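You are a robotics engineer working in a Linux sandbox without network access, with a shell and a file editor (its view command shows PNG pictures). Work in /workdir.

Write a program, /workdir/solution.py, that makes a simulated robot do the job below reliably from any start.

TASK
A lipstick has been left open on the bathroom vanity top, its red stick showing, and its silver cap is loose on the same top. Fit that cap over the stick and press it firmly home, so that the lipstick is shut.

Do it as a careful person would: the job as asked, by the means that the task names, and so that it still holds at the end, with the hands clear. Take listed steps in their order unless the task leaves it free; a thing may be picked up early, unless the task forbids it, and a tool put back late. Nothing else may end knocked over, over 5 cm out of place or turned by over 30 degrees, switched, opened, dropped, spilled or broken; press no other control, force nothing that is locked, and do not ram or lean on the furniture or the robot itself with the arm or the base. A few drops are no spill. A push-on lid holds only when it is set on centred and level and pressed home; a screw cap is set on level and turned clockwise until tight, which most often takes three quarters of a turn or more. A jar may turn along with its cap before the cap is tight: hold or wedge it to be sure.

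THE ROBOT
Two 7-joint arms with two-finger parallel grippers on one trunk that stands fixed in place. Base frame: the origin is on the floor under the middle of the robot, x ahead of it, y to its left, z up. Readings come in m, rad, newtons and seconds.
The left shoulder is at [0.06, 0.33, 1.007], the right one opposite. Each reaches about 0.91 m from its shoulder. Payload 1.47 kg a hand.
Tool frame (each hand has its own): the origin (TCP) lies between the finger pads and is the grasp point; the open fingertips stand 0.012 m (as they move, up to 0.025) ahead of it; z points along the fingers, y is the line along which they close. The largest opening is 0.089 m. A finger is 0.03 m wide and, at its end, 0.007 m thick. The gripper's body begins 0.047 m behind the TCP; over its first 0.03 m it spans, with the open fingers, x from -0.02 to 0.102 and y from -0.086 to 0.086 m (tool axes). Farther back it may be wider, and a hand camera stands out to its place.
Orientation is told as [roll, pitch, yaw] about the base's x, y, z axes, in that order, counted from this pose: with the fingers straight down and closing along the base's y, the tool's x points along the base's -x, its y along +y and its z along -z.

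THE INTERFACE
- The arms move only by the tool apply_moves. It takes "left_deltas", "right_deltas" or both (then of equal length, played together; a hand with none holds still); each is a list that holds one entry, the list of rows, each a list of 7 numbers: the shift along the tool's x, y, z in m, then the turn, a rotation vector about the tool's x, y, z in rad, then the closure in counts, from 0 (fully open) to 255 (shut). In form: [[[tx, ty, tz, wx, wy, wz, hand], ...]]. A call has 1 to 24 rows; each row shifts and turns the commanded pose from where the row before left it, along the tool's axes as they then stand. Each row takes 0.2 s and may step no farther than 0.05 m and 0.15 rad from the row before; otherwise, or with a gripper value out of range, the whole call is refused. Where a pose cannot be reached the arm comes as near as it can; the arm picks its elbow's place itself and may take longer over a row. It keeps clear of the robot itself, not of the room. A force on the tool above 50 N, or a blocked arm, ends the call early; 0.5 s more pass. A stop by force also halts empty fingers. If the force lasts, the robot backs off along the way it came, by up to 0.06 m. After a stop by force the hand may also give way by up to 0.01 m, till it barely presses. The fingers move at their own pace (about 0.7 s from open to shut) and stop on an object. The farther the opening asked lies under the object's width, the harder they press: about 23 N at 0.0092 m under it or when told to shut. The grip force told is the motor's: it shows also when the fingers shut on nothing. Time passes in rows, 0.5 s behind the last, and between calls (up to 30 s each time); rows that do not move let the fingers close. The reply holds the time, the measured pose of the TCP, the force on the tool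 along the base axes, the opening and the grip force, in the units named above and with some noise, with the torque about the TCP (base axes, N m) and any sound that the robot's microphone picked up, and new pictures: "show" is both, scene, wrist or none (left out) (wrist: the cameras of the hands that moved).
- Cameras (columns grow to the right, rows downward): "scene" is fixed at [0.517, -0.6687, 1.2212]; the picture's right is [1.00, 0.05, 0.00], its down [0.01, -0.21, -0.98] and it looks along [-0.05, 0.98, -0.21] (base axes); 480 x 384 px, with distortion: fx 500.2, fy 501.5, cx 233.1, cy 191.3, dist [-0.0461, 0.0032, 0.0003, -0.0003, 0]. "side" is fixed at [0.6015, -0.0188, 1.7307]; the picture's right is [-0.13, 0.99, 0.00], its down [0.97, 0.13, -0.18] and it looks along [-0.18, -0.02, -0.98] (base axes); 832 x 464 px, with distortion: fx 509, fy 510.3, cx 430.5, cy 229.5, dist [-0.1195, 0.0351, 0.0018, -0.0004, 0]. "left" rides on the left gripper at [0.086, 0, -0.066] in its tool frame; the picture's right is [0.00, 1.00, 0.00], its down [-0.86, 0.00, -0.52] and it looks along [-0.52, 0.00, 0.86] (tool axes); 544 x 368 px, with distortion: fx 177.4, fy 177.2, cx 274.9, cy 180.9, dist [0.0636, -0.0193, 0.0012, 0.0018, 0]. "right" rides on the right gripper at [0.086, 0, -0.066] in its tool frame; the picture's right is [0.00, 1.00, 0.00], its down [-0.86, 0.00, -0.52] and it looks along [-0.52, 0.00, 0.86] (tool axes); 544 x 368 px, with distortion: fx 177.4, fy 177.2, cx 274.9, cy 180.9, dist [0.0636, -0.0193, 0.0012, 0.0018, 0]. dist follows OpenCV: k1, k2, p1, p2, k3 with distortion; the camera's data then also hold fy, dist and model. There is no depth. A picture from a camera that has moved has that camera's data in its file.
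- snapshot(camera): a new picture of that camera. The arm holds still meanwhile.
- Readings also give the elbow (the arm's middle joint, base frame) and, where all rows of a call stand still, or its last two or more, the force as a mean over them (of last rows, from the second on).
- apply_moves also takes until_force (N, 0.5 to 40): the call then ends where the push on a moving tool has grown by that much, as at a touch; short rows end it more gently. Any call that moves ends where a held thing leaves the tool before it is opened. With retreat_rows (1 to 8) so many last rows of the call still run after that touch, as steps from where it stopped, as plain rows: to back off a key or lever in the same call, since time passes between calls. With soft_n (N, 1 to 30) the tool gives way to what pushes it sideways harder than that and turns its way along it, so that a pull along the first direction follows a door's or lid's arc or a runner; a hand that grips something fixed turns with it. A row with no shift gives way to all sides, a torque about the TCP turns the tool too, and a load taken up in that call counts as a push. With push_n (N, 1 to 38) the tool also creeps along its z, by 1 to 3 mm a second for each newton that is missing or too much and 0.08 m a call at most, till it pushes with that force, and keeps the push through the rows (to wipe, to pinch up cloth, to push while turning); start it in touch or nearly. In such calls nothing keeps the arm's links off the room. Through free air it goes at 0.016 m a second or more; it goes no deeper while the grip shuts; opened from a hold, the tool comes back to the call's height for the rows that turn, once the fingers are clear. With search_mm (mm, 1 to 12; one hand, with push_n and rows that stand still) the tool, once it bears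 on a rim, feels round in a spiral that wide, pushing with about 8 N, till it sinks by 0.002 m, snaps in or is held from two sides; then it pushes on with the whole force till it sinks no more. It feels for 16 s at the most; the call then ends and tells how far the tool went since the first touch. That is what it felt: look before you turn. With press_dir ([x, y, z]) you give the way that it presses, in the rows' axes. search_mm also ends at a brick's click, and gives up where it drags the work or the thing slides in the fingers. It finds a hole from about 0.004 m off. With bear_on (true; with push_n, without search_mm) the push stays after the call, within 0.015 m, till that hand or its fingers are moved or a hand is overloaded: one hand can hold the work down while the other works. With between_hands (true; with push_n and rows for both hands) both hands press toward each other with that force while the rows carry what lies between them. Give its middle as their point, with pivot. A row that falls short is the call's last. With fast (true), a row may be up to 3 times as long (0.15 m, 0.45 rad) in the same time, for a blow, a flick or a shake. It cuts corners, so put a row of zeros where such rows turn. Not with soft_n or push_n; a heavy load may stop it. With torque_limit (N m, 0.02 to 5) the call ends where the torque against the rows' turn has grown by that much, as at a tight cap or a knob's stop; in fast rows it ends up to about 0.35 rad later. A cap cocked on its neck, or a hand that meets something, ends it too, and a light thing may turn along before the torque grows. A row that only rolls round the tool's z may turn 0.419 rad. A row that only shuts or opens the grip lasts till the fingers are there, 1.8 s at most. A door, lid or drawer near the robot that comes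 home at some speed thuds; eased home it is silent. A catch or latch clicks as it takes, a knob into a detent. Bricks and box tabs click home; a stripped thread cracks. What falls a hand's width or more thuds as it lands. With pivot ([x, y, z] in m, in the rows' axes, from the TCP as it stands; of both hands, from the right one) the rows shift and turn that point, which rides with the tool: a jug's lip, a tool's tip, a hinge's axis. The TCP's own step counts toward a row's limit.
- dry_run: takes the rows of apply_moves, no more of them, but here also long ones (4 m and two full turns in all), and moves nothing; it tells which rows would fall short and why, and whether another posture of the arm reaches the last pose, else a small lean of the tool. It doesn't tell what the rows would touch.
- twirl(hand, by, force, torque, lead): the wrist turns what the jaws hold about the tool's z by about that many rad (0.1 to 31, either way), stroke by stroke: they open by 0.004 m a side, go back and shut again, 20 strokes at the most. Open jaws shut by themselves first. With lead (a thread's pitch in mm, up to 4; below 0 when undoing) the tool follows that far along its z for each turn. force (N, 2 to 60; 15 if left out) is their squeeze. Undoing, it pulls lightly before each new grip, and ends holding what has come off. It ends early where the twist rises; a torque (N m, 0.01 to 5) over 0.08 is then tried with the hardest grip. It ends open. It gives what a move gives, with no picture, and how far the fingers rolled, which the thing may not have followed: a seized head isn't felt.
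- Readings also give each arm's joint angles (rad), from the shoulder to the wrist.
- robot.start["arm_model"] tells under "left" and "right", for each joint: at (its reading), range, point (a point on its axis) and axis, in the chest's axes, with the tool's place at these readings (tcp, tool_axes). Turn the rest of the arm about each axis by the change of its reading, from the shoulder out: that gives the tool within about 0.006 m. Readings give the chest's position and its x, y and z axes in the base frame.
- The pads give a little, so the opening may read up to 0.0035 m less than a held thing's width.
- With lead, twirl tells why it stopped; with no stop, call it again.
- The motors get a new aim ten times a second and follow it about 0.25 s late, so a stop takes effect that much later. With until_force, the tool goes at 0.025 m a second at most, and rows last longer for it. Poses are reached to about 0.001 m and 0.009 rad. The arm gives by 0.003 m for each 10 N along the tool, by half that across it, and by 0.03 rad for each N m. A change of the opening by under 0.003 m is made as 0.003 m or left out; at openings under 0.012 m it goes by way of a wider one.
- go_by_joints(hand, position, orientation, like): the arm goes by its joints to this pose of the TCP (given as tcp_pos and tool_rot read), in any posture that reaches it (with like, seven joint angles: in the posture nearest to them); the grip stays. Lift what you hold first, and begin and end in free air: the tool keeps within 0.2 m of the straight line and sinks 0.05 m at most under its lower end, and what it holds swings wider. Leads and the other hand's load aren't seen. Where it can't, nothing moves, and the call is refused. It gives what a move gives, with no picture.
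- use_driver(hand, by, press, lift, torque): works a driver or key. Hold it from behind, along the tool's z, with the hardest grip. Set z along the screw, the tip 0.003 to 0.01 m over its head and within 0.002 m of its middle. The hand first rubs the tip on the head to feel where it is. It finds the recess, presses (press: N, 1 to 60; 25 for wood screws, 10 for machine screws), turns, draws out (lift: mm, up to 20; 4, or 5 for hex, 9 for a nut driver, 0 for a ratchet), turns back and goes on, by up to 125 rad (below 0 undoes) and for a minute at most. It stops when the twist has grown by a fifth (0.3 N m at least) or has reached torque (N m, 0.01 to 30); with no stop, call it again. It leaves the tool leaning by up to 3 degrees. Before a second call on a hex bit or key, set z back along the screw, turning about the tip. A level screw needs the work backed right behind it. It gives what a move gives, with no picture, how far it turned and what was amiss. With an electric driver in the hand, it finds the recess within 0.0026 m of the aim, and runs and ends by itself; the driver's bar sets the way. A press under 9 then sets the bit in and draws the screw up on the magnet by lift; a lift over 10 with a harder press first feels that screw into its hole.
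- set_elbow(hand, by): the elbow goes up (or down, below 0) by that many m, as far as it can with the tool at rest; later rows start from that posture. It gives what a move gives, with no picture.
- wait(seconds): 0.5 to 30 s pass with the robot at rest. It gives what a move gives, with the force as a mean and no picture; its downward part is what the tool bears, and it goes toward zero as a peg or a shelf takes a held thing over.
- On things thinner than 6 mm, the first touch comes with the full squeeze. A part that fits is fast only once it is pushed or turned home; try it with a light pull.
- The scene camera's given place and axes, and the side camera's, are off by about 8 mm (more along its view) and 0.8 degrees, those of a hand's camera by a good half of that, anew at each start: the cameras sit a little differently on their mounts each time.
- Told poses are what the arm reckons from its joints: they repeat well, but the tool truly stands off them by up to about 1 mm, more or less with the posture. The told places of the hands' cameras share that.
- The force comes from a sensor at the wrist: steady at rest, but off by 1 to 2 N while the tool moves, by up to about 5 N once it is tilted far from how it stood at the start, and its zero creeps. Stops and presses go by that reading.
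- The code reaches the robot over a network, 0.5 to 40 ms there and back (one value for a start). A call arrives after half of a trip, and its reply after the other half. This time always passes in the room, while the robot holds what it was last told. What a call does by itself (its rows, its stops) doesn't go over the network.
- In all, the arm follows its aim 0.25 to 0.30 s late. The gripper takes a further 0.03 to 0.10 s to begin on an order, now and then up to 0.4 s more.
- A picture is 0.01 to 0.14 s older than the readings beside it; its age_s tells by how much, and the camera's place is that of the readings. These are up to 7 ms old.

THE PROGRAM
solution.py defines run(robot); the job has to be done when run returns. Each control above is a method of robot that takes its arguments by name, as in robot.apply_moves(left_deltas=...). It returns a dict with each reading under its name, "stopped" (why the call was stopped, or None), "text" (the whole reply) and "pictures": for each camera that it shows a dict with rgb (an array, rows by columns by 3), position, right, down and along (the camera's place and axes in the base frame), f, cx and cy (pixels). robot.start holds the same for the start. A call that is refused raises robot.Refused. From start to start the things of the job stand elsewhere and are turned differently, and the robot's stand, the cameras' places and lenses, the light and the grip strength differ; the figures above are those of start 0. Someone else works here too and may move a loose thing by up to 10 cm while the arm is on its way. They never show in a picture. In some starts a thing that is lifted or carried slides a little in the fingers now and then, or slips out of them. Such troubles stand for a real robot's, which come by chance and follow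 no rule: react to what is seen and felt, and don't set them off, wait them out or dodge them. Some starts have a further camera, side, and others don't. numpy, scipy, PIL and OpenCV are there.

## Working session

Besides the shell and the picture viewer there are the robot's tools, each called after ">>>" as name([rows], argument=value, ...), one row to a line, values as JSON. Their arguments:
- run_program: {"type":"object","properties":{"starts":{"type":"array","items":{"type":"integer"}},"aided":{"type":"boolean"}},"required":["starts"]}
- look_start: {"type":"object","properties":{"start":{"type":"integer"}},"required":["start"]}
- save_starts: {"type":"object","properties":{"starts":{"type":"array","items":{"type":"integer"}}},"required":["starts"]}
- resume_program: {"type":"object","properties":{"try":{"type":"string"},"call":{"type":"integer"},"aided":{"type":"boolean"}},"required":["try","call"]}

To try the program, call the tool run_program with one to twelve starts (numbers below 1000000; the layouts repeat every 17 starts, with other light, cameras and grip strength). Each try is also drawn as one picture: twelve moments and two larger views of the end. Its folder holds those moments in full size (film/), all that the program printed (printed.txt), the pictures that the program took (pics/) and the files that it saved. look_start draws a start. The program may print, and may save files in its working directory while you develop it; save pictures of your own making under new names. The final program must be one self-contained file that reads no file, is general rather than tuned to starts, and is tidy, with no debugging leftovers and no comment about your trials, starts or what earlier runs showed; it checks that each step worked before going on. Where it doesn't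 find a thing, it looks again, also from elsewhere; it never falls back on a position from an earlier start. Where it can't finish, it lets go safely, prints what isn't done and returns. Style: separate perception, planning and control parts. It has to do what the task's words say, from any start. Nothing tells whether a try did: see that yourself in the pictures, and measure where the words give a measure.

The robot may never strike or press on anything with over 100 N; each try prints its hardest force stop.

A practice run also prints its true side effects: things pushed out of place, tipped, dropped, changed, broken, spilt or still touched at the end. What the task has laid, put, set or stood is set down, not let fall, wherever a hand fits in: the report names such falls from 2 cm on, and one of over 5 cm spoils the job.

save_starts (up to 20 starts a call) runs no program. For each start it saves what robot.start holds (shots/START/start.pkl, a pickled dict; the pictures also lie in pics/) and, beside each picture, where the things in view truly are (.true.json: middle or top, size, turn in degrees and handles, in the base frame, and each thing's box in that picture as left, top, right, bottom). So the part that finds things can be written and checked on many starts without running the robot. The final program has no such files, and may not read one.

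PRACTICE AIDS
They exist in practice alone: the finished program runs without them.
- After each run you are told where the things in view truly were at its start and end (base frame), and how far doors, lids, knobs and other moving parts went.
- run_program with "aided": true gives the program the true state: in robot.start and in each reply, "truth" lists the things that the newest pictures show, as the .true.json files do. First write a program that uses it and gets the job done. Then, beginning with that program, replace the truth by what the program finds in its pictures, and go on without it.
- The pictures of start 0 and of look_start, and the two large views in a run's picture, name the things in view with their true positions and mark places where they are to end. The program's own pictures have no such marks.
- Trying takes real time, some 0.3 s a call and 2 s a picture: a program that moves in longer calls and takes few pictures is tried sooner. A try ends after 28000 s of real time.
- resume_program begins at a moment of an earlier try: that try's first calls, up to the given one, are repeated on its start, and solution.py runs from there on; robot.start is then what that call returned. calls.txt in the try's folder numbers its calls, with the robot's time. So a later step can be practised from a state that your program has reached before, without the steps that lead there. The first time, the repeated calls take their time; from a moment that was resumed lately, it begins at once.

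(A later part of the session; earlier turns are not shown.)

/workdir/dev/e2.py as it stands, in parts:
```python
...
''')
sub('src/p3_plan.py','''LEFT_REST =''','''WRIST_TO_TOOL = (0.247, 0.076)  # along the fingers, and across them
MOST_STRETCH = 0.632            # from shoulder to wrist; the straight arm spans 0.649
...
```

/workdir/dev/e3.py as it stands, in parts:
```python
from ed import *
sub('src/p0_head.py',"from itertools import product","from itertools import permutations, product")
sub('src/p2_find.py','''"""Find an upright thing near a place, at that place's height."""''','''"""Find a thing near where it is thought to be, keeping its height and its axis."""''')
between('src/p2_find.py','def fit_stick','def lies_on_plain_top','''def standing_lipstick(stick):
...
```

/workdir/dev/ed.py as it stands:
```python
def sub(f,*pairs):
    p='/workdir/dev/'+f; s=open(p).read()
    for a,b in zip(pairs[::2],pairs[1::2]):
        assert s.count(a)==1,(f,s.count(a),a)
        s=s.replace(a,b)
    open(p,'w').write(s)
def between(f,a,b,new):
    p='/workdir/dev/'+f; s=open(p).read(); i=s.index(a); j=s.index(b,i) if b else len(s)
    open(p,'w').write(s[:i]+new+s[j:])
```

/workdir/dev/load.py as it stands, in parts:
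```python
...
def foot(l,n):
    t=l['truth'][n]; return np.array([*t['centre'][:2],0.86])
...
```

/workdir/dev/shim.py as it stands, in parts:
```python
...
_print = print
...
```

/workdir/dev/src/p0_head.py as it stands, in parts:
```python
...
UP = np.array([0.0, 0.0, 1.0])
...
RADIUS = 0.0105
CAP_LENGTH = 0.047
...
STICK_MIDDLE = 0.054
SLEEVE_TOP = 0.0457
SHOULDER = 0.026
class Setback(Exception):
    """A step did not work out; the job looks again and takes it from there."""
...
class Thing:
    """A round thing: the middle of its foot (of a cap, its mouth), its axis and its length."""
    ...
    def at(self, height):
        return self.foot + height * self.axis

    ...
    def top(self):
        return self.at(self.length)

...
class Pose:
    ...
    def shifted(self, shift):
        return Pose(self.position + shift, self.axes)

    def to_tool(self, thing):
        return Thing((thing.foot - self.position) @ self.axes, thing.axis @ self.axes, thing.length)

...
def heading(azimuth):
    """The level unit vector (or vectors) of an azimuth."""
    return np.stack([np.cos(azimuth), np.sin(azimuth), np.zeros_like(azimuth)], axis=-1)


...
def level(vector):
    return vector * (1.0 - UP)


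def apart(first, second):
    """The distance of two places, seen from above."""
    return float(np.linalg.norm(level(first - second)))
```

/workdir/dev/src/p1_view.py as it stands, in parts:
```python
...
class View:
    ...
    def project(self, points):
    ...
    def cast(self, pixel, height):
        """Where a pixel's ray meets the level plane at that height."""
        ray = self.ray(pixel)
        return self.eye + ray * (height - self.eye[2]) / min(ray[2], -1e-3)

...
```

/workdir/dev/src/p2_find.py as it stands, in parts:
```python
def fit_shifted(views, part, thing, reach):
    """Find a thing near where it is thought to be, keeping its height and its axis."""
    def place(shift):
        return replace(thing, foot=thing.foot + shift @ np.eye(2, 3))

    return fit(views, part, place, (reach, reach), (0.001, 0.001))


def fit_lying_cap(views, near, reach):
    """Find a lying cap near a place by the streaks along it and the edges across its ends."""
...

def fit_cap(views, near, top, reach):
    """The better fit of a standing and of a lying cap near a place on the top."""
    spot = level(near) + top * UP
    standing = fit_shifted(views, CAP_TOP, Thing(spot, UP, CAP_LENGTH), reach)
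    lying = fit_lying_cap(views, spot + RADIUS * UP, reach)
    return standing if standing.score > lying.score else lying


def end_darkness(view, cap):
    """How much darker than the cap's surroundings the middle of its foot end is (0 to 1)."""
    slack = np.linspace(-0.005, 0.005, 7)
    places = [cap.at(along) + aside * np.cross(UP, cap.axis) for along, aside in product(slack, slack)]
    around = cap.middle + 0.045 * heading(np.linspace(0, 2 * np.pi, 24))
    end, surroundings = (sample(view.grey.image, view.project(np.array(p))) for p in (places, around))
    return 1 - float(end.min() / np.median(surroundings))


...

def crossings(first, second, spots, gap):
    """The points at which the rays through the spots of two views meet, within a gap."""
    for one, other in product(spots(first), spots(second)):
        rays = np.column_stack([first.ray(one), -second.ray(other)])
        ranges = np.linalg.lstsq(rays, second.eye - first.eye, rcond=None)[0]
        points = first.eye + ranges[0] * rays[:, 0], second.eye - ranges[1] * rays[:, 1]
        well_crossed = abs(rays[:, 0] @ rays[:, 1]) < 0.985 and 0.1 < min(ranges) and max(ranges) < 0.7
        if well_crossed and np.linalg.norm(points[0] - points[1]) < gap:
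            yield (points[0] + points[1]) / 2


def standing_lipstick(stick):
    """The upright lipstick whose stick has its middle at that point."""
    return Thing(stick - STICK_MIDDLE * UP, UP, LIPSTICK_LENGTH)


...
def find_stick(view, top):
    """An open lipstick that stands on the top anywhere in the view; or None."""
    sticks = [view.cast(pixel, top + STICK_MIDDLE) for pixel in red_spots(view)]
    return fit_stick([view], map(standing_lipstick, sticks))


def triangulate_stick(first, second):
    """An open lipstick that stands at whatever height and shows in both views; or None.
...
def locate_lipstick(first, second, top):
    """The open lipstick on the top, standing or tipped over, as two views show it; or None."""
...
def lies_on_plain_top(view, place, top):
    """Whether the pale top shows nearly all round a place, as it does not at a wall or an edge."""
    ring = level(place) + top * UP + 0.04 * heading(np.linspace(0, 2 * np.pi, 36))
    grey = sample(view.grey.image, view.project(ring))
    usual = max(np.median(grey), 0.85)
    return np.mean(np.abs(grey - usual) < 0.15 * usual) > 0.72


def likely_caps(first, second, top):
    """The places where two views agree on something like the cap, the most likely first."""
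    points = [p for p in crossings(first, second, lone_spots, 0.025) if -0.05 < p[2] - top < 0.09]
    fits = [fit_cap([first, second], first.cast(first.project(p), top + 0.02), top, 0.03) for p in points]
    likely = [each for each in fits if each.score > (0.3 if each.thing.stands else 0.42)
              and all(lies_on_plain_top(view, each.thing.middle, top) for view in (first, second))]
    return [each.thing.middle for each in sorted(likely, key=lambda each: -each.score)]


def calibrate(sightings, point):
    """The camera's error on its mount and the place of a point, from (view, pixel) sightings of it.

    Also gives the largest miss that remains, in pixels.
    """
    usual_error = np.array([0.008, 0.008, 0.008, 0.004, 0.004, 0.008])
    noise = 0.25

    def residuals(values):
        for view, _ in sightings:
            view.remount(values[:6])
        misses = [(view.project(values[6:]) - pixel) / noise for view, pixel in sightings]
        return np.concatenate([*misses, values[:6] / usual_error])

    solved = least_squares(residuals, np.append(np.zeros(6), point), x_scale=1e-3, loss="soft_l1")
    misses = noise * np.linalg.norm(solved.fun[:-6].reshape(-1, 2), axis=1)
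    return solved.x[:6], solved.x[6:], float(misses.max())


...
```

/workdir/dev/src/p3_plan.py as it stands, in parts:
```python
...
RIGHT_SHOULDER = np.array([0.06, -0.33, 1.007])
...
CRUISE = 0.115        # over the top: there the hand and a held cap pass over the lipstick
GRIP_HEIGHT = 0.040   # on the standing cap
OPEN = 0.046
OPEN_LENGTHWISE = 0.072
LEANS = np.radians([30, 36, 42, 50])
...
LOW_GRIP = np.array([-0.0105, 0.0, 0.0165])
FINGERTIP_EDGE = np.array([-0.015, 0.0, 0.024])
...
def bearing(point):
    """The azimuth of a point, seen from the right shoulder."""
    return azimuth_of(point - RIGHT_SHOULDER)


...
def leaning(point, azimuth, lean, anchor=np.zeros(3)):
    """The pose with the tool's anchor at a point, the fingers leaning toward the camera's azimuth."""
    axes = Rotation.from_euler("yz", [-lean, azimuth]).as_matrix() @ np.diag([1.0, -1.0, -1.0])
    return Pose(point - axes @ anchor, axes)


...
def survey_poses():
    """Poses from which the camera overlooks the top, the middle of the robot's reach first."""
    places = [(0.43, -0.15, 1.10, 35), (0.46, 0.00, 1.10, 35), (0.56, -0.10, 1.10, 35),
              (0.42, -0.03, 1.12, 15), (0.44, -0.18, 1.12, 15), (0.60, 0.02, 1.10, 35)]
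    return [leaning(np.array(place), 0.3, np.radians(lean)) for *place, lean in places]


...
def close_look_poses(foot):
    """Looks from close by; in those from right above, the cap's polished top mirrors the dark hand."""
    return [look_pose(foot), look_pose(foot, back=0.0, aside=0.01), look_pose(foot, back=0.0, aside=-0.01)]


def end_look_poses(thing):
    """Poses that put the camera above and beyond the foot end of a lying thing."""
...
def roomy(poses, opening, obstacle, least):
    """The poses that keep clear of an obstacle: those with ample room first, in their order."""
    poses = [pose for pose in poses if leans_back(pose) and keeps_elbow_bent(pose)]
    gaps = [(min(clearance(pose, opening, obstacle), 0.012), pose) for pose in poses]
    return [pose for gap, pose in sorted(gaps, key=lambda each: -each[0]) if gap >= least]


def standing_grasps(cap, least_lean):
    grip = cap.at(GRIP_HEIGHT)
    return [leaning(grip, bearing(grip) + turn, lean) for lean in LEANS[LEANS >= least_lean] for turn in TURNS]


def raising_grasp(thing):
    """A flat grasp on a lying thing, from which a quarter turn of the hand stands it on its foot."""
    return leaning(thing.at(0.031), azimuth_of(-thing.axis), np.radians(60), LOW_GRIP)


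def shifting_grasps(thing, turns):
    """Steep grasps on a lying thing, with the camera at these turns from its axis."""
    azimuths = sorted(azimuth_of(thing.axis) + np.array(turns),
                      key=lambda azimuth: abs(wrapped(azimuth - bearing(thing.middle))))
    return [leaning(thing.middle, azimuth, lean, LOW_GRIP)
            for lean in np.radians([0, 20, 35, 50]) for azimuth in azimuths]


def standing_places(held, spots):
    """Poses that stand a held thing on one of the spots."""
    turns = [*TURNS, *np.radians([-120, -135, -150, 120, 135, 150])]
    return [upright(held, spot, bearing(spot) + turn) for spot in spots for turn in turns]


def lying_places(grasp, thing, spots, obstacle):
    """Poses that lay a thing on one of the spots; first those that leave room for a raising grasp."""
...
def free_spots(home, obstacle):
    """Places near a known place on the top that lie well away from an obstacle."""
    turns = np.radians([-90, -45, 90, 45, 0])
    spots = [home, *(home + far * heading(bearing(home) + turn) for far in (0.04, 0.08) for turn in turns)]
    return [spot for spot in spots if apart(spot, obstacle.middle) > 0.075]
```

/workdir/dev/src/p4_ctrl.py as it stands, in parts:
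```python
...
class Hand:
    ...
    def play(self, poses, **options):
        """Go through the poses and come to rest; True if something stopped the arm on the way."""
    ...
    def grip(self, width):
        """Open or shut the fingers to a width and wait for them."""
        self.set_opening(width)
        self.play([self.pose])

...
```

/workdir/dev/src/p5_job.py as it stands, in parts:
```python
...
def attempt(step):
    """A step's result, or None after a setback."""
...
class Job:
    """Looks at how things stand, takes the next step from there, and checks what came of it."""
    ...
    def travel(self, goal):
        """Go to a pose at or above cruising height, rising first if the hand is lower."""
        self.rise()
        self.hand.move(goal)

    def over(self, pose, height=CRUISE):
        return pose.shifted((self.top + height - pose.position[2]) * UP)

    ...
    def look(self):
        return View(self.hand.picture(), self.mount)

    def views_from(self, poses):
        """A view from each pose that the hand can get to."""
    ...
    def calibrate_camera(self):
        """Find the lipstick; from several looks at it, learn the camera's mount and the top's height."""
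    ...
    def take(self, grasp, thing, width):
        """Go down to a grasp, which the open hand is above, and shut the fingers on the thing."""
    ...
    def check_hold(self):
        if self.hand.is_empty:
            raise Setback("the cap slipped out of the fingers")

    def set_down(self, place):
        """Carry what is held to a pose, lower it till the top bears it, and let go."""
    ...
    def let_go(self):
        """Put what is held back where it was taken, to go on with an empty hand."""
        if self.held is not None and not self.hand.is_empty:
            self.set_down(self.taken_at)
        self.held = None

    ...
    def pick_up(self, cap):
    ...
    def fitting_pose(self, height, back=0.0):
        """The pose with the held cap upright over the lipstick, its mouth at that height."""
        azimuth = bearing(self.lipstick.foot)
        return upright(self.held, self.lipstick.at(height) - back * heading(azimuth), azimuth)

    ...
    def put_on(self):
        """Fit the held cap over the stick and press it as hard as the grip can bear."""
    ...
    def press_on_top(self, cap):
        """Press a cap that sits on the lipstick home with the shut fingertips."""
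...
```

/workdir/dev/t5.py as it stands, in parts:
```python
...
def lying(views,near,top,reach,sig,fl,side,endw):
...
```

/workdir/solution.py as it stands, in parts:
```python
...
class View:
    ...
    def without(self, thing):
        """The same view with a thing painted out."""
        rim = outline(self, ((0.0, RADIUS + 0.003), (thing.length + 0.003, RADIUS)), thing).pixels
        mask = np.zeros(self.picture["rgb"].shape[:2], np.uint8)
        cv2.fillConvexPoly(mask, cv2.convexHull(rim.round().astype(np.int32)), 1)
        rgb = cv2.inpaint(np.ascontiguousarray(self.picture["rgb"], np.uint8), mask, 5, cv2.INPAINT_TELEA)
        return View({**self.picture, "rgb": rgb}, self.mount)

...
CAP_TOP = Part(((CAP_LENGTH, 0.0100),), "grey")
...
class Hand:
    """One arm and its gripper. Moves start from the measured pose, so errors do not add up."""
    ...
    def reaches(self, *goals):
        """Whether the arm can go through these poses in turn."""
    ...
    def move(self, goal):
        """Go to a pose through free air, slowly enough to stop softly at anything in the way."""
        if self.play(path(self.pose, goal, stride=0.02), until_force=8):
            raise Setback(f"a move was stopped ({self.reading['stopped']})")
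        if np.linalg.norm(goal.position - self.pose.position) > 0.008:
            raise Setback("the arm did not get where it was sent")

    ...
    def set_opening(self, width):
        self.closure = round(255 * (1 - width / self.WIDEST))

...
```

```bash
cd /workdir/dev; cat src/p5_job.py; cat build.py; cat ed.py; cat n.sh; ls; cat hook_tip.py
```

```text
# ======================================================================================
# The job
# ======================================================================================

def attempt(step):
    """A step's result, or None after a setback."""
    try:
        return step()
    except Setback as setback:
        print(f"Setback: {setback}.")
        return None


class Job:
    """Looks at how things stand, takes the next step from there, and checks what came of it."""

    ROUNDS = 14

    def __init__(self, robot):
        self.hand = Hand(robot, "right")
        self.other_hand = Hand(robot, "left")
        self.mount = np.zeros(6)
        self.top = None         # the height of the vanity's top
        self.lipstick = None    # as last seen
        self.home = None        # the place where the cap was first seen
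        self.held = None        # what the fingers hold, in the tool frame
        self.taken_at = None    # the pose in which they took it
        self.swell = 0.0        # how much wider the held cap's top shows than its model
        self.maybe_capped = False
        self.is_home = False    # the cap snapped in, or bore the hardest press

    def run(self):
        """True if the lipstick is shut. Either way the hand ends empty and out of the way."""
        attempt(self.park_other_hand)
        done = any(attempt(self.next_step) for _ in range(self.ROUNDS))
        attempt(self.withdraw)
        return done

    def next_step(self):
        """Do what is due; True once the lipstick is seen shut and its cap was pressed home."""
        self.let_go()
        if self.top is None:
            self.calibrate_camera()
        capped = self.find_capped_lipstick() if self.maybe_capped else None
        if capped and self.is_home:
            return True
        if capped:
            self.press_on_top(capped)
            return False
        cap = self.find_cap()
        if cap.stands:
            self.pick_up(cap)
            self.put_on()
        else:
            self.tend_lying_cap(cap)
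        return False

    # ---- getting about ----

    def park_other_hand(self):
        self.other_hand.move(replace(self.other_hand.pose, position=LEFT_REST))

    def withdraw(self):
        self.let_go()
        self.travel(survey_poses()[0])

    def rise(self):
        if self.top is not None and self.hand.pose.position[2] < self.top + CRUISE - 0.005:
            self.hand.move(self.over(self.hand.pose))

    def travel(self, goal):
        """Go to a pose at or above cruising height, rising first if the hand is lower."""
        self.rise()
        self.hand.move(goal)

    def over(self, pose, height=CRUISE):
        return pose.shifted((self.top + height - pose.position[2]) * UP)

    def choose(self, poses, opening, least=0.0):
        """The first of the poses that has room beside the lipstick and is within reach; or None."""
        usable = roomy(poses, opening, self.lipstick, least)
        return next((pose for pose in usable if self.hand.reaches(self.over(pose), pose)), None)

    # ---- looking ----

    def look(self):
        return View(self.hand.picture(), self.mount)

    def views_from(self, poses):
        """A view from each pose that the hand can get to."""
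        self.rise()
        if self.held is None:
            self.hand.set_opening(Hand.WIDEST)
        for pose in poses:
            if self.hand.reaches(pose) and self.hand.try_move(pose):
                yield self.look()

    def calibrate_camera(self):
        """Find the lipstick; from several looks at it, learn the camera's mount and the top's height."""
        views, lipstick = [], None
        for view in self.views_from(survey_poses()):
            lipstick = next(filter(None, (triangulate_stick(earlier, view) for earlier in views)), None)
            views.append(view)
            if lipstick:
                break
        else:
            raise Setback("the open lipstick is nowhere to be seen")
        sightings = []
        for view in self.views_from(calibration_poses(lipstick.foot)):
            seen = find_stick(view, lipstick.foot[2])
            if seen:
                sightings.append((view, view.project(seen.at(STICK_MIDDLE))))
            elif not sightings:
                break
        if len(sightings) < 5:
            raise Setback("the lipstick did not show from enough sides")
        mount, middle, miss = calibrate(sightings, lipstick.at(STICK_MIDDLE))
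        if miss > 1.2:
            raise Setback("the looks at the lipstick do not agree")
        self.mount, self.top = mount, middle[2] - STICK_MIDDLE
        self.lipstick = replace(lipstick, foot=middle - STICK_MIDDLE * UP)

    def sight_lipstick(self, view):
        seen = find_stick(view, self.top)
        self.lipstick = seen or self.lipstick
        return seen

    def find_lipstick(self):
        if not any(self.sight_lipstick(view) for view in self.views_from(survey_poses())):
            raise Setback("the open lipstick is nowhere to be seen")

    def look_past_lipstick(self, poses):
        """Views with the lipstick painted out, so that it cannot be taken for the cap."""
        for view in self.views_from(poses):
            self.sight_lipstick(view)
            yield view.without(self.lipstick)

    def find_cap(self):
        """Survey the top, then take a close look at each likely place."""
        views, tried = [], []
        for view in self.look_past_lipstick(survey_poses()):
            places = [place for earlier in views[::-1] for place in likely_caps(earlier, view, self.top)]
            views.append(view)
            for place in places:
                if all(apart(place, other) > 0.02 for other in tried):
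                    tried.append(place)
                    cap = self.inspect(level(place) + self.top * UP)
                    if cap:
                        self.home = level(cap.middle) + self.top * UP if self.home is None else self.home
                        return cap
        raise Setback("the cap is nowhere to be seen")

    def inspect(self, place):
        """The cap, if two close looks show it near that place; or None."""
        views = list(self.look_past_lipstick(close_look_poses(place)))
        found = fit_cap(views, place, self.top, 0.025) if len(views) > 1 else None
        return found.thing if found and found.score > 0.45 else None

    def find_capped_lipstick(self):
        """The cap, if close looks show it on the lipstick with the stick out of sight; or None."""
        views = list(self.views_from(close_look_poses(self.lipstick.foot)))
        if views and not any(self.sight_lipstick(view) for view in views):
            found = fit_shifted(views, CAP_TOP, Thing(self.lipstick.at(SHOULDER), UP, CAP_LENGTH), 0.02)
            if found.score > 0.45:
                return found.thing
        self.maybe_capped = self.is_home = False
        return None

    # ---- taking and leaving ----

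    def take(self, grasp, thing, width):
        """Go down to a grasp, which the open hand is above, and shut the fingers on the thing."""
        if self.hand.lower(grasp, stride=0.005):
            if self.hand.pose.position[2] > grasp.position[2] + 0.005:
                raise Setback("the fingers met something on their way down")
            self.hand.ease()
            self.hand.move(self.hand.pose.shifted(0.002 * UP))
        self.hand.grip(0.0)
        if not self.hand.holds(width):
            raise Setback("the fingers missed their hold")
        self.held, self.taken_at = self.hand.pose.to_tool(thing), self.hand.pose

    def check_hold(self):
        if self.hand.is_empty:
            raise Setback("the cap slipped out of the fingers")

    def set_down(self, place):
        """Carry what is held to a pose, lower it till the top bears it, and let go."""
        self.travel(self.over(place))
        self.check_hold()
        self.hand.move(place.shifted(0.02 * UP))
        self.hand.zero_force()
        if not self.hand.lower(place.shifted(-0.008 * UP), stride=0.001):
            raise Setback("nothing bears the cap there")
        self.check_hold()
        self.hand.ease()
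        self.release()

    def release(self):
        self.hand.grip(min(self.hand.read("opening") + 0.02, Hand.WIDEST))
        self.held = None
        self.rise()

    def let_go(self):
        """Put what is held back where it was taken, to go on with an empty hand."""
        if self.held is not None and not self.hand.is_empty:
            self.set_down(self.taken_at)
        self.held = None

    # ---- the standing cap ----

    def pick_up(self, cap):
        outermost = self.lipstick.at(CRUISE) + 0.01 * heading(bearing(self.lipstick.foot))
        leans = (lean for lean in LEANS if keeps_elbow_bent(leaning(outermost, bearing(outermost), lean)))
        grasp = self.choose(standing_grasps(cap, next(leans, LEANS[-1])), OPEN, least=-0.002)
        if grasp is None:
            raise Setback("the hand has no way to the cap")
        self.hand.set_opening(OPEN)
        self.travel(self.over(grasp))
        self.hand.move(self.over(grasp, 0.085))
        found = fit_shifted([self.look()], CAP_TOP, cap, 0.006)
        if found.score < 0.45:
            raise Setback("the cap is no longer where it was")
        self.take(grasp.shifted(found.thing.foot - cap.foot), found.thing, 2 * RADIUS)

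        # The flat pads have centred the cap and stood it square between them.
        gripped = fit_held_top(self.look(), found.thing, swell=None)
        if gripped.score < 0.35:
            raise Setback("the cap does not show between the fingers")
        held = self.hand.pose.to_tool(gripped.thing)
        self.held, self.swell = replace(held, axis=unit(held.axis * (1, 0, 1))), gripped.swell

    def fitting_pose(self, height, back=0.0):
        """The pose with the held cap upright over the lipstick, its mouth at that height."""
        azimuth = bearing(self.lipstick.foot)
        return upright(self.held, self.lipstick.at(height) - back * heading(azimuth), azimuth)

    def has_slid(self):
        """Whether a new picture shows the held cap's top off its place in the fingers."""
        self.check_hold()
        cap = self.hand.pose.to_base(self.held)
        found = fit_held_top(self.look(), cap, self.swell)
        return found.score < 0.35 or apart(found.thing.top, cap.top) > 0.0008

    def line_up(self):
        """Measure the lipstick and the cap's seat in the fingers, and bring the mouth over the stick."""
        height = CRUISE - GRIP_HEIGHT
        for _ in range(6):
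            before = self.fitting_pose(height, back=0.04)
            if not self.hand.reaches(before, self.fitting_pose(height), self.fitting_pose(SHOULDER)):
                raise Setback("with the cap held like this, the lipstick is out of reach")
            self.travel(before)
            self.maybe_capped = True
            self.check_hold()
            view = self.look()
            held = measure_held_cap(view, self.hand.pose, self.held, self.swell)
            if held is None:
                raise Setback("the cap sits askew in the fingers")
            self.held = held
            if not self.sight_lipstick(view):
                self.find_lipstick()
                continue
            after = self.fitting_pose(height, back=0.04)
            if apart(before.position, after.position) > 0.004 or before.axes[:, 2] @ after.axes[:, 2] < 0.9995:
                continue
            self.hand.move(self.fitting_pose(height, back=0.025))
            nearer = fit_stick([view, self.look()], self.lipstick.at(STICK_MIDDLE))
            if nearer is None:
                continue
            self.lipstick = nearer.thing
            self.hand.move(self.fitting_pose(height))
            if not self.has_slid():
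                return
        raise Setback("the cap and the lipstick do not stay lined up")

    def slide_on(self):
        """Lower the cap over the stick, feeling round if it catches; True once it rests near home."""
        rings = [(0.0, 1), (0.0008, 4), (0.0015, 6)]
        offsets = [far * heading(bearing(self.lipstick.foot) + 2 * np.pi * k / count)
                   for far, count in rings for k in range(count)]
        self.hand.zero_force()
        for offset in offsets:
            touched = self.hand.press(self.fitting_pose(SHOULDER - 0.006).shifted(offset), 2)
            self.check_hold()
            mouth = self.hand.pose.to_base(self.held).foot[2] - self.top
            if not touched or mouth > SLEEVE_TOP + 0.006:
                return False
            if mouth < SHOULDER + 0.008:
                return True
            self.hand.ease()
            self.hand.move(self.hand.pose.shifted(0.005 * UP))
            if self.has_slid():
                return False
        return False

    def put_on(self):
        """Fit the held cap over the stick and press it as hard as the grip can bear."""
        self.hand.heard_snap = False
        for _ in range(3):
            self.line_up()
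            if self.slide_on():
                firm = min(0.65 * self.hand.read("gripper_force"), 20)
                self.hand.press(self.hand.pose.shifted(-0.004 * UP), firm)
                self.is_home = self.hand.heard_snap
                self.hand.ease()
                self.release()
                return
        raise Setback("the cap does not go over the stick")

    def press_on_top(self, cap):
        """Press a cap that sits on the lipstick home with the shut fingertips."""
        poses = [leaning(cap.top, bearing(cap.top), lean, FINGERTIP_EDGE) for lean in LEANS]
        pose = next((pose for pose in poses if self.hand.reaches(self.over(pose), pose)), None)
        if pose is None:
            raise Setback("the lipstick is out of reach")
        self.hand.set_opening(0.0)
        self.travel(self.over(pose))
        self.hand.move(pose.shifted(0.008 * UP))
        self.hand.zero_force()
        if not self.hand.press(pose.shifted(-0.008 * UP), 2):
            raise Setback("the fingertips missed the cap")
        lowest = self.hand.pose.shifted(-0.005 * UP)
        self.hand.heard_snap = False
        for load in (15, 20, 25, 30, 35, 39):
            bears = self.hand.press(lowest, load)
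            if self.hand.heard_snap or not bears:
                break
        self.is_home = self.hand.heard_snap or bears
        self.hand.ease()

    # ---- the lying cap ----

    def find_mouth(self, cap):
        """The lying cap with its foot at the open end, which shows as a dark hole."""
        ends = [cap, Thing(cap.top, -cap.axis, CAP_LENGTH)]
        for end, other in sorted([ends, ends[::-1]], key=lambda pair: apart(pair[0].foot, RIGHT_SHOULDER)):
            for view in self.views_from(end_look_poses(end)):
                return end if end_darkness(view, end) > 0.75 else other
        raise Setback("the cap's ends cannot be looked at")

    def tend_lying_cap(self, cap):
        """Stand a lying cap on its mouth; if it lies badly for that, lay it better first."""
        cap = self.find_mouth(cap)
        spots = free_spots(self.home, self.lipstick)
        grasp = self.choose([raising_grasp(cap)], OPEN, least=0.005)
        place = grasp and self.choose(standing_places(grasp.to_tool(cap), spots), OPEN, least=0.01)
        opening, width = OPEN, 2 * RADIUS
        if not place:
            grasp = self.choose(shifting_grasps(cap, (0, np.pi)), opening)
            if not grasp:
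                opening, width = OPEN_LENGTHWISE, CAP_LENGTH
                grasp = self.choose(shifting_grasps(cap, (np.pi / 2, -np.pi / 2)), opening)
            place = grasp and self.choose(lying_places(grasp, cap, spots, self.lipstick), opening, least=0.01)
        if not place:
            raise Setback("the hand has no way to the lying cap")
        self.hand.set_opening(opening)
        self.travel(self.over(grasp))
        self.hand.move(grasp.shifted(0.05 * UP))
        self.take(grasp, cap, width)
        self.set_down(place)


def run(robot):
    if Job(robot).run():
        print("Done: the cap is on the lipstick and pressed home.")
    else:
        print("Not done: the lipstick is not shut.")
import glob,sys,os
H=os.path.dirname(os.path.abspath(__file__))
s=''.join(open(f).read() for f in sorted(glob.glob(H+'/src/p*.py')))
if 'final' not in sys.argv:
    hook=open(H+'/'+sys.argv[1]).read() if len(sys.argv)>1 else ''
    s+=open(H+'/shim.py').read().replace('#HOOK',hook)
open(H+'/../solution.py','w').write(s); compile(s,'s','exec'); print(len(s.splitlines()),'lines')
def sub(f,*pairs):
    p='/workdir/dev/'+f; s=open(p).read()
    for a,b in zip(pairs[::2],pairs[1::2]):
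        assert s.count(a)==1,(f,s.count(a),a)
        s=s.replace(a,b)
    open(p,'w').write(s)
def between(f,a,b,new):
    p='/workdir/dev/'+f; s=open(p).read(); i=s.index(a); j=s.index(b,i) if b else len(s)
    open(p,'w').write(s[:i]+new+s[j:])
#!/bin/bash
# n.sh run from to
sed -n "$2,$3p" /workdir/runs/$1/notes.txt | grep -v "dry every" | sed -E "s/right joints allow a turn about the tool's z of: \[[^]]*\]//; s/_run_module_as_main\///; s/_run_code\///; s/\/play//; s/\/look\/picture//; s/\[ +0\. +0\. 1000\.\]/^/" | cut -c1-${4:-200}
build.py
cal.pkl
crop.py
crop2.py
crop3.py
dims.py
dims2.py
e1.py
e2.py
e3.py
ed.py
exp_base.py
geo.py
hook_dry.py
hook_step.py
hook_tip.py
load.py
m1.py
m2.py
m3.py
m4.py
m5.py
m6.py
mont.py
n.sh
old_p0.py
old_p1.py
shim.py
src
t1.py
t10.py
t2.py
t3.py
t4.py
t5.py
t6.py
t7.py
t8.py
t9.py
def _real(robot):
    job = Job(robot); job.park_other_hand(); job.calibrate_camera()
    pickle.dump((job.mount, job.top), open('cal.pkl', 'wb'))
    seed = int(abs(job.lipstick.foot[0] * 1e5)) % 1000
    az = np.random.default_rng(seed).uniform(-2.2, 2.2) + 0.5
    note('push azimuth', az)
    tip = job.lipstick.at(0.043)
    pose = leaning(tip - 0.035 * heading(az), bearing(tip), np.radians(30), np.array([0, 0, .02]))
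    job.hand.set_opening(0); job.travel(job.over(pose)); job.hand.move(pose)
    job.hand.play(path(job.hand.pose, pose.shifted(0.045 * heading(az)), 0.02)); job.rise()
    list(job.views_from(survey_poses()[:3]))
    c = np.array(_T['lipstick']['centre']); c[2] = job.top
    list(job.views_from(close_look_poses(c)))
    note(_T['lipstick'])
```

```bash
cd /workdir/dev; cat shim.py; cat t10.py; cat m4.py; cat load.py; ls ../runs | tail -40; cat ../runs/013_start17/printed.txt | tail -20
```

```text
# ---------------------------------------------------------------- dev shim
import pickle, traceback, time as _time
np.set_printoptions(precision=2, suppress=True, linewidth=220)
_LOG = []; _T = {}; _NOTES = []
def note(*a):
    _NOTES.append(' '.join(str(x) for x in a))
class _Rec:
    def __init__(s, robot):
        s._r = robot; s.start = robot.start; s.Refused = robot.Refused; s.last = robot.start; s._tr(robot.start)
    def _tr(s, rep):
        tr = rep.get('truth')
        if tr:
            for t in (tr['things'] if isinstance(tr, dict) else tr): _T[t['name']] = t
    def __getattr__(s, name):
        f = getattr(s._r, name)
        def call(**kw):
            rep = f(**kw); s._tr(rep)
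            stack = [x.name for x in traceback.extract_stack()[:-1] if x.name not in ('run', '<module>', 'call', 'wrapper', '<genexpr>', '_run', 'next_step', '_run_module_as_main', '_run_code', 'play', 'send', 'attempt', 'try_move', 'look', 'picture', 'views_from')][-6:]
            if name == 'snapshot':
                l = s.last
                _LOG.append(dict(tag='%d' % len(_LOG), stack=stack, pic=rep['pictures'][kw['camera']], truth=dict(_T), p=np.array(l['right_tcp_pos']),
                                 R=Rotation.from_euler('xyz', l['right_tool_rot']).as_matrix() @ np.diag([-1., 1, -1]), op=l['right_opening']))
                note('  pic', len(_LOG) - 1, '/'.join(stack), *[(n[-3:], _T[n]['centre'], _T[n]['tilt']) for n in ('lipstick', 'lipstick cap') if n in _T])
            elif name == 'dry_run': note('  dry', rep['text'][:300].replace('\n', ' | '))
            else:
                s.last = rep
                extra = [x[:110] for x in rep['text'].split('\n') if not x.startswith(('left_', 'right_', 'chest', 't:', 'right joints', 'left joints'))]
                note('  %6.1f' % rep['t'], '/'.join(stack[-4:]), np.round(np.array(rep['right_tcp_pos']) * 1e3, 1), rep['right_tool_rot'], 'el', np.round(rep['right_elbow'],2), 'F', rep.get('right_mean force', rep['right_contact_force']), 'op', rep['right_opening'], rep['right_gripper_force'], *extra)
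            return rep
        return call
def _fmt(x):
    if isinstance(x, Fit): return '%s s%.2f w%.2f' % (_fmt(x.thing), x.score, x.swell)
    if isinstance(x, Thing): return 'T%s%s' % (x.foot * 1e3, x.axis * 1e3)
    if isinstance(x, (tuple, list)): return '(' + ', '.join(_fmt(y) for y in x) + ')'
    if isinstance(x, np.ndarray): return str(x * 1e3)
    return str(x)
def _watch(name):
    f = globals()[name]
    def wrapper(*a, **k):
        r = f(*a, **k); note('=', name, _fmt(r)); return r
    globals()[name] = wrapper
for _n in 'calibrate find_stick triangulate_stick likely_caps fit_cap fit_shifted fit_held_top fit_held_mouth measure_held_cap end_darkness'.split():
    if _n in globals(): _watch(_n)
_print = print
def print(*a):
    note('PRINT', *a); _print(*a)
_real = run
#HOOK
def run(robot):
    t0 = _time.time(); rec = _Rec(robot)
    try: _real(rec)
    except BaseException: note(traceback.format_exc()); raise
    finally:
        pickle.dump(_LOG, open('log.pkl', 'wb')); open('notes.txt', 'w').write('\n'.join(_NOTES) + '\n')
        _print('pics', len(_LOG), 't', rec.last['t'], 'real %.0f' % (_time.time() - t0))
from load import *
import re
for d in sorted(glob.glob('../runs/013_start*')):
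    L=log(os.path.basename(d)); m,top=pickle.load(open(d+'/cal.pkl','rb')); V=[View(l['pic'],m) for l in L[-6:]]; T=L[-1]['truth']['lipstick']
    print(d[8:],'yaw',T['yaw'],'as standing',[find_stick(v,top) is not None for v in V])
    for a,b in ((0,1),(1,2),(0,2),(3,5)):
        t=locate_lipstick(V[a],V[b],top)
        print('    ',a,b,t and ((t.middle-T['centre'])*1e3,round(np.degrees(azimuth_of(t.axis))),t.stands))
for r in sorted(glob.glob('../runs/01[012]_*')):
    L=log(os.path.basename(r)); t=open(r+'/notes.txt').read()
    g=re.search(r'= calibrate \(\[(.*?)\], \[(.*?)\]',t); m=np.array(g[1].split(),float)/1e3; top=float(g[2].split()[2])/1e3-STICK_MIDDLE
    f=locate_lipstick(View(L[0]['pic'],m),View(L[1]['pic'],m),top); print(r[8:],f and (f.middle-L[0]['truth']['lipstick']['centre'])*1e3,end='; ')
    ids=[i for i,l in enumerate(L) if 'inspect' in l['stack']]
    for k in range(0,len(ids)-2,3):
        if ids[k+2]-ids[k]!=2 or k>12: continue
        l=L[ids[k]]; c=foot(l,'lipstick cap'); c[2]=top; V=[View(L[i]['pic'],m).without(Thing(foot(l,'lipstick'),UP,.066)) for i in ids[k:k+3]]
        print('[tilt %d st %.2f ly %.2f]'%(l['truth']['lipstick cap']['tilt'],fit_shifted(V,CAP_TOP,Thing(c,UP,CAP_LENGTH),.025).score,fit_lying_cap(V,c+RADIUS*UP,.025).score),end=' ')
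    print()
from load import *
L=log(sys.argv[1]); name=sys.argv[3] if len(sys.argv)>3 else 'lipstick cap'; r=[]
for i in map(int,sys.argv[2].split(',')):
    v=View(L[i]['pic'],np.zeros(6)); c=np.array(L[i]['truth'][name]['centre']) if name[0]=='l' else np.array(eval(name)); px=v.project(c)
    im=cv2.getRectSubPix(L[i]['pic']['rgb'],(90,90),tuple(map(float,px)))
    im=cv2.resize(np.clip(im*1.3,0,255).astype(np.uint8),None,fx=3,fy=3,interpolation=cv2.INTER_CUBIC)
    cv2.putText(im,str(i),(3,16),0,.6,(0,0,255),2); r.append(im)
while len(r)%6: r.append(r[0]*0)
cv2.imwrite('/workdir/view/a.png',np.vstack([np.hstack(r[i:i+6]) for i in range(0,len(r),6)])[...,::-1])
import pickle,glob,numpy as np,os,sys,time
np.set_printoptions(precision=2,suppress=True,linewidth=220)
H=os.path.dirname(os.path.abspath(__file__))
def source(upto='p9'): return ''.join(open(f).read() for f in sorted(glob.glob(H+'/src/p*.py')) if os.path.basename(f)[:2]<=upto)
exec(compile(source(),'sol','exec'),globals())
def log(d): return pickle.load(open(glob.glob(f'{H}/../runs/{d}')[0]+'/log.pkl','rb'))
def foot(l,n):
    t=l['truth'][n]; return np.array([*t['centre'][:2],0.86])
def cal6(by):
    V={t:View(by[t]['pic'],np.zeros(6)) for t in by}
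    lip=triangulate_stick(V['surveyA'],V['surveyB']); first=lip
    if lip is None: lip=Thing(foot(by['cal0'],'lipstick'),UP,.066)
    S=[]; top=lip.foot[2]; m=np.zeros(6); sc=[]
    for t in ['surveyA','surveyB','cal0','cal1','cal2','cal4','cal5']:
        if t not in V: continue
        V[t].remount(m); f=find_stick(V[t],top)
        sc.append((f.score,f.swell) if f else (0,0))
        if f: S.append((V[t],V[t].project(f.thing.at(STICK_MIDDLE))))
        if len(S)>=2:
            m,p,miss=calibrate(S,lip.at(STICK_MIDDLE)); top=p[2]-STICK_MIDDLE
    for v in V.values(): v.remount(m)
    return V,m,p-STICK_MIDDLE*UP,miss,first,np.array(sc).T
005_start5
006_start10
006_start11
006_start12
006_start13
006_start14
006_start15
006_start16
006_start7
006_start8
006_start9
007_start0
008_start0
009_start0
010_start0
010_start1
010_start2
010_start3
011_start1
011_start10
011_start11
011_start12
011_start4
011_start5
011_start6
011_start7
011_start8
011_start9
012_start11
012_start12
012_start13
012_start14
012_start15
012_start16
012_start7
013_start17
013_start18
013_start22
013_start25
013_start27
pics 15 t 96.9 real 224
```

```bash
cd /workdir/dev; cp -r src src_bak1; cat > e4.py <<'EOF'
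from ed import *
sub('src/p0_head.py', '''def apart(first, second):
    """The distance of two places, seen from above."""
    return float(np.linalg.norm(level(first - second)))
''', '''def apart(first, second):
    """The distance of two places, seen from above."""
    return float(np.linalg.norm(level(first - second)))


def first_of(results):
    """The first result that is not None; or None."""
    return next((result for result in results if result is not None), None)
''')
sub('src/p2_find.py', '''    """The better fit of a standing and of a lying cap near a place on the top."""''',
 '''    """The better fit of a standing and of a lying cap near a place on the top; a round top fits more easily."""''',
 'return standing if standing.score > lying.score else lying', 'return standing if standing.score > min(lying.score + 0.2, 0.75) or lying.score < 0.4 else lying',
 '''def crossings(first, second, spots, gap):''', '''def pairs(views):
    """Each view, as it comes, with each earlier one."""
    earlier = []
    for view in views:
        yield from ((each, view) for each in reversed(earlier))
        earlier.append(view)


def crossings(first, second, spots, gap):''')
sub('src/p3_plan.py', '''GRIP_HEIGHT = 0.040   # on the standing cap
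''', '''GRIP_HEIGHT = 0.040   # on the standing cap
LYING_GRIP = 0.0235   # from the foot of a lying thing: the cap's middle, or the lipstick's wide base
''', 'leaning(thing.at(0.031),', 'leaning(thing.at(LYING_GRIP),',
 'return [leaning(thing.middle, azimuth, lean, LOW_GRIP)', 'return [leaning(thing.at(LYING_GRIP), azimuth, lean, LOW_GRIP)',
 'turns = np.radians([-90, -45, 90, 45, 0])', 'turns = np.radians([-90, -45, -135, 90, 45, 0])')

between('src/p5_job.py', 'class Job:', '    # ---- getting about ----', '''class Job:
    """Looks at how things stand, takes the next step from there, and checks what came of it."""

    ROUNDS = 16

    def __init__(self, robot):
        self.hand = Hand(robot, "right")
        self.other_hand = Hand(robot, "left")
        self.mount = np.zeros(6)
        self.top = None             # the height of the vanity's top
        self.lipstick = None        # as last seen
        self.lipstick_place = None  # where it was last seen standing
        self.cap_place = None       # where the cap was first seen
        self.held = None            # what the fingers hold, in the tool frame
        self.taken_at = None        # the pose in which they took it
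        self.swell = 0.0            # how much wider the held cap's top shows than its model
        self.maybe_capped = False   # the cap has been brought to the lipstick
        self.is_home = False        # it snapped in, or bore the hardest press

    def run(self):
        """True if the lipstick is shut. Either way the hand ends empty and out of the way."""
        attempt(self.park_other_hand)
        done = any(attempt(self.next_step) for _ in range(self.ROUNDS))
        attempt(self.withdraw)
        return done

    def next_step(self):
        """Do what is due; True once the lipstick is seen shut and its cap was pressed home."""
        self.let_go()
        cap = self.find_cap_on_lipstick() if self.maybe_capped else None
        if cap and cap.foot[2] < self.top + SHOULDER + 0.01:
            if self.is_home:
                return True
            self.press_on_top(cap)
            return False
        if not cap:
            self.calibrate_camera() if self.top is None else self.find_lipstick()
            cap = self.find_cap()
        if not self.lipstick.stands:
            self.stand_up(self.inspect_lipstick(), self.lipstick_place, obstacle=cap)
        elif not cap.stands:
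            self.stand_up(self.find_mouth(cap), self.cap_place, obstacle=self.lipstick)
        else:
            self.pick_up(cap)
            self.put_on()
        return False

''')
between('src/p5_job.py', '    def choose(', '    # ---- looking ----', '''    def on_top(self, point):
        return level(point) + self.top * UP

    def first_in_reach(self, poses):
        return first_of(pose for pose in poses if self.hand.reaches(self.over(pose), pose))

''')
between('src/p5_job.py', '    def calibrate_camera(', '        sightings = []', '''    def calibrate_camera(self):
        """Find the lipstick; from several looks at it, learn the camera's mount and the top's height."""
        lipstick = first_of(triangulate_stick(*pair) for pair in pairs(self.views_from(survey_poses())))
        if lipstick is None:
            raise Setback("the open lipstick is nowhere to be seen")
''')
between('src/p5_job.py', '        self.lipstick = replace(lipstick, foot=middle', '    # ---- taking and leaving ----', '''        self.lipstick = standing_lipstick(middle)
        self.lipstick_place = self.lipstick.foot

    def sight_lipstick(self, view):
        """Follow the standing lipstick in a single view; True if its stick shows."""
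        seen = find_stick(view, self.top)
        self.lipstick = seen or self.lipstick
        return seen is not None

    def locate_lipstick_from(self, poses):
        found = first_of(locate_lipstick(*pair, self.top) for pair in pairs(self.views_from(poses)))
        if found is None:
            raise Setback("the open lipstick is nowhere to be seen")
        return found

    def find_lipstick(self):
        """Survey the top for the open lipstick, which may have been moved or tipped over."""
        self.lipstick = self.locate_lipstick_from(survey_poses())
        self.maybe_capped = self.is_home = False
        if self.lipstick.stands:
            self.lipstick_place = self.lipstick.foot

    def inspect_lipstick(self):
        self.lipstick = self.locate_lipstick_from(close_look_poses(self.on_top(self.lipstick.middle)))
        return self.lipstick

    def look_past_lipstick(self, poses):
        """Views with the lipstick painted out, so that it cannot be taken for the cap."""
        for view in self.views_from(poses):
            if self.lipstick.stands:
                self.sight_lipstick(view)
            yield view.without(self.lipstick)

    def find_cap(self):
        """Survey the top, then take a close look at each likely place."""
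        tried = []
        for pair in pairs(self.look_past_lipstick(survey_poses())):
            for place in likely_caps(*pair, self.top):
                if any(apart(place, other) < 0.02 for other in tried):
                    continue
                tried.append(place)
                cap = self.inspect_cap(self.on_top(place))
                if cap:
                    self.cap_place = self.on_top(cap.middle) if self.cap_place is None else self.cap_place
                    return cap
        raise Setback("the cap is nowhere to be seen")

    def inspect_cap(self, place):
        """The cap, if two close looks show it near that place; or None."""
        views = list(self.look_past_lipstick(close_look_poses(place)))
        found = fit_cap(views, place, self.top, 0.025) if len(views) > 1 else None
        return found.thing if found and found.score > (0.45 if found.thing.stands else 0.4) else None

    def find_cap_on_lipstick(self):
        """The cap, if close looks show it hiding the stick: down on the base, or caught on the sleeve."""
        views = list(self.views_from(close_look_poses(self.lipstick.foot)))
        if not views or any(find_stick(view, self.top) for view in views):
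            return None
        caps = [Thing(self.lipstick.at(height), UP, CAP_LENGTH) for height in (SHOULDER, SLEEVE_TOP)]
        found = max((fit_shifted(views, CAP_TOP, cap, 0.02) for cap in caps), key=lambda each: each.score)
        return found.thing if found.score > 0.45 else None

    def find_mouth(self, cap):
        """The lying cap with its foot at the open end, which shows as a dark hole."""
        ends = [cap, Thing(cap.top, -cap.axis, CAP_LENGTH)]
        for end, other in sorted([ends, ends[::-1]], key=lambda pair: apart(pair[0].foot, RIGHT_SHOULDER)):
            for view in self.views_from(end_look_poses(end)):
                return end if end_darkness(view, end) > 0.75 else other
        raise Setback("the cap's ends cannot be looked at")

''')
between('src/p5_job.py', '    # ---- the lying cap ----', 'def run(robot)', '\n')
sub('src/p5_job.py',
 '"the cap slipped out of the fingers"', '"what the fingers held has slipped out"',
 '"nothing bears the cap there"', '"nothing bears what is to be set down"',
 '''    # ---- the standing cap ----
''', '''    def stand_up(self, thing, home, obstacle):
        """Stand a lying thing on its foot near its home; if it lies badly for that, lay it better first."""
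        def choose(poses, least):
            return self.first_in_reach(roomy(poses, opening, obstacle, least))

        spots = free_spots(home, obstacle)
        opening, width = OPEN, 2 * RADIUS
        grasp = choose([raising_grasp(thing)], 0.005)
        place = grasp and choose(standing_places(grasp.to_tool(thing), spots), 0.01)
        if not place:
            across = shifting_grasps(thing, (0, np.pi))
            grasp = choose(across, 0.0)
            if not grasp and thing is not self.lipstick:
                opening, width = OPEN_LENGTHWISE, thing.length
                grasp = choose(shifting_grasps(thing, (np.pi / 2, -np.pi / 2)), 0.0)
            if not grasp:
                opening, width = OPEN, 2 * RADIUS
                grasp = choose(across, -0.01)
            place = grasp and choose(lying_places(grasp, thing, spots, obstacle), 0.01)
        if not place:
            raise Setback("the hand has no way to what lies there")
        self.hand.set_opening(opening)
        self.travel(self.over(grasp))
        self.hand.move(grasp.shifted(0.05 * UP))
        self.take(grasp, thing, width)
        self.set_down(place)

    # ---- fitting the cap ----
''',
 '''        grasp = self.choose(standing_grasps(cap, next(leans, LEANS[-1])), OPEN, least=-0.002)
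''', '''        grasps = standing_grasps(cap, next(leans, LEANS[-1]))
        grasp = self.first_in_reach(roomy(grasps, OPEN, self.lipstick, least=-0.006))
''',
 'self.hand.move(self.over(grasp, 0.085))', 'self.hand.move(grasp.shifted(0.045 * UP))',
 '''    def over(self, pose, height=CRUISE):
        return pose.shifted((self.top + height - pose.position[2]) * UP)
''', '''    def over(self, pose):
        return pose.shifted((self.top + CRUISE - pose.position[2]) * UP)
''',
 '''                self.find_lipstick()
                continue
''', '''                if not any(map(self.sight_lipstick, self.views_from([self.fitting_pose(height, back=0.15)]))):
                    raise Setback("the open lipstick no longer stands there")
                continue
''',
 '''self.look()], self.lipstick.at(STICK_MIDDLE))''', '''self.look()], [self.lipstick])''',
 'self.lipstick = nearer.thing', 'self.lipstick = nearer',
 '''        poses = [leaning(cap.top, bearing(cap.top), lean, FINGERTIP_EDGE) for lean in LEANS]
        pose = next((pose for pose in poses if self.hand.reaches(self.over(pose), pose)), None)
''', '''        pose = self.first_in_reach(leaning(cap.top, bearing(cap.top), lean, FINGERTIP_EDGE) for lean in LEANS)
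''')
EOF
python e4.py && sed -i "s/for _n in 'calibrate find_stick/for _n in 'calibrate locate_lipstick find_stick/" shim.py && python build.py && python -m pyflakes ../solution.py; tail -20 src/p5_job.py
```

```text
1281 lines
        self.travel(self.over(pose))
        self.hand.move(pose.shifted(0.008 * UP))
        self.hand.zero_force()
        if not self.hand.press(pose.shifted(-0.008 * UP), 2):
            raise Setback("the fingertips missed the cap")
        lowest = self.hand.pose.shifted(-0.005 * UP)
        self.hand.heard_snap = False
        for load in (15, 20, 25, 30, 35, 39):
            bears = self.hand.press(lowest, load)
            if self.hand.heard_snap or not bears:
                break
        self.is_home = self.hand.heard_snap or bears
        self.hand.ease()


def run(robot):
    if Job(robot).run():
        print("Done: the cap is on the lipstick and pressed home.")
    else:
        print("Not done: the lipstick is not shut.")
python3.13: No module named pyflakes
```

```bash
cd /workdir/dev; cat > e5.py <<'EOF'
from ed import *
between('src/p2_find.py','def fit_cap(','def end_darkness','''def fit_cap(views, near, top, reach, least):
    """A lying cap near a place on the top, or a standing one that has the least score; or None."""
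    spot = level(near) + top * UP
    standing = fit_shifted(views, CAP_TOP, Thing(spot, UP, CAP_LENGTH), reach)
    lying = fit_lying_cap(views, spot + RADIUS * UP, reach)
    if lying.score > 0.42 and standing.score < 0.7:
        return lying
    return standing if standing.score > least else None


''')
between('src/p2_find.py','    fits = [fit_cap([first, second]','def calibrate(','''    places = [first.cast(first.project(point), top + 0.02) for point in points]
    fits = [fit_cap([first, second], place, top, reach=0.03, least=0.3) for place in places]
    middles = [each.thing.middle for each in sorted(filter(None, fits), key=lambda each: -each.score)]
    return [middle for middle in middles if all(lies_on_plain_top(view, middle, top) for view in (first, second))]


''')
sub('src/p5_job.py','''self.top, 0.025) if len(views) > 1 else None
        return found.thing if found and found.score > (0.45 if found.thing.stands else 0.4) else None
''','''self.top, reach=0.025, least=0.45) if len(views) > 1 else None
        return found and found.thing
''')
EOF
python e5.py
cat > hook_drop.py <<'EOF'
# forced drop of the cap near the stick, the first time it is lined up; the kind goes by the layout
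_slide = Job.slide_on; _dropped = []
def _slide_on(self):
    if _dropped: return _slide(self)
    _dropped.append(1)
    rng = np.random.default_rng(int(abs(self.lipstick.foot[0] * 1e5)) % 1000)
    far = rng.choice([0.0, 0.0, 0.002, 0.004, 0.008, 0.012, 0.02]); az = rng.uniform(0, 6.28)
    _print('drop offset', far, round(az, 1))
    self.hand.move(self.hand.pose.shifted(far * heading(az)))
    self.hand.grip(0.035); self.hand.play([self.hand.pose] * 4); self.look()
    _print({n[-3:]: (t['centre'], t['tilt']) for n, t in _T.items() if n.startswith('lipstick')})
    self.hand.grip(0.0)
    self.check_hold()
    return _slide(self)
Job.slide_on = _slide_on
EOF
python build.py hook_drop.py
```

```text
1298 lines
```

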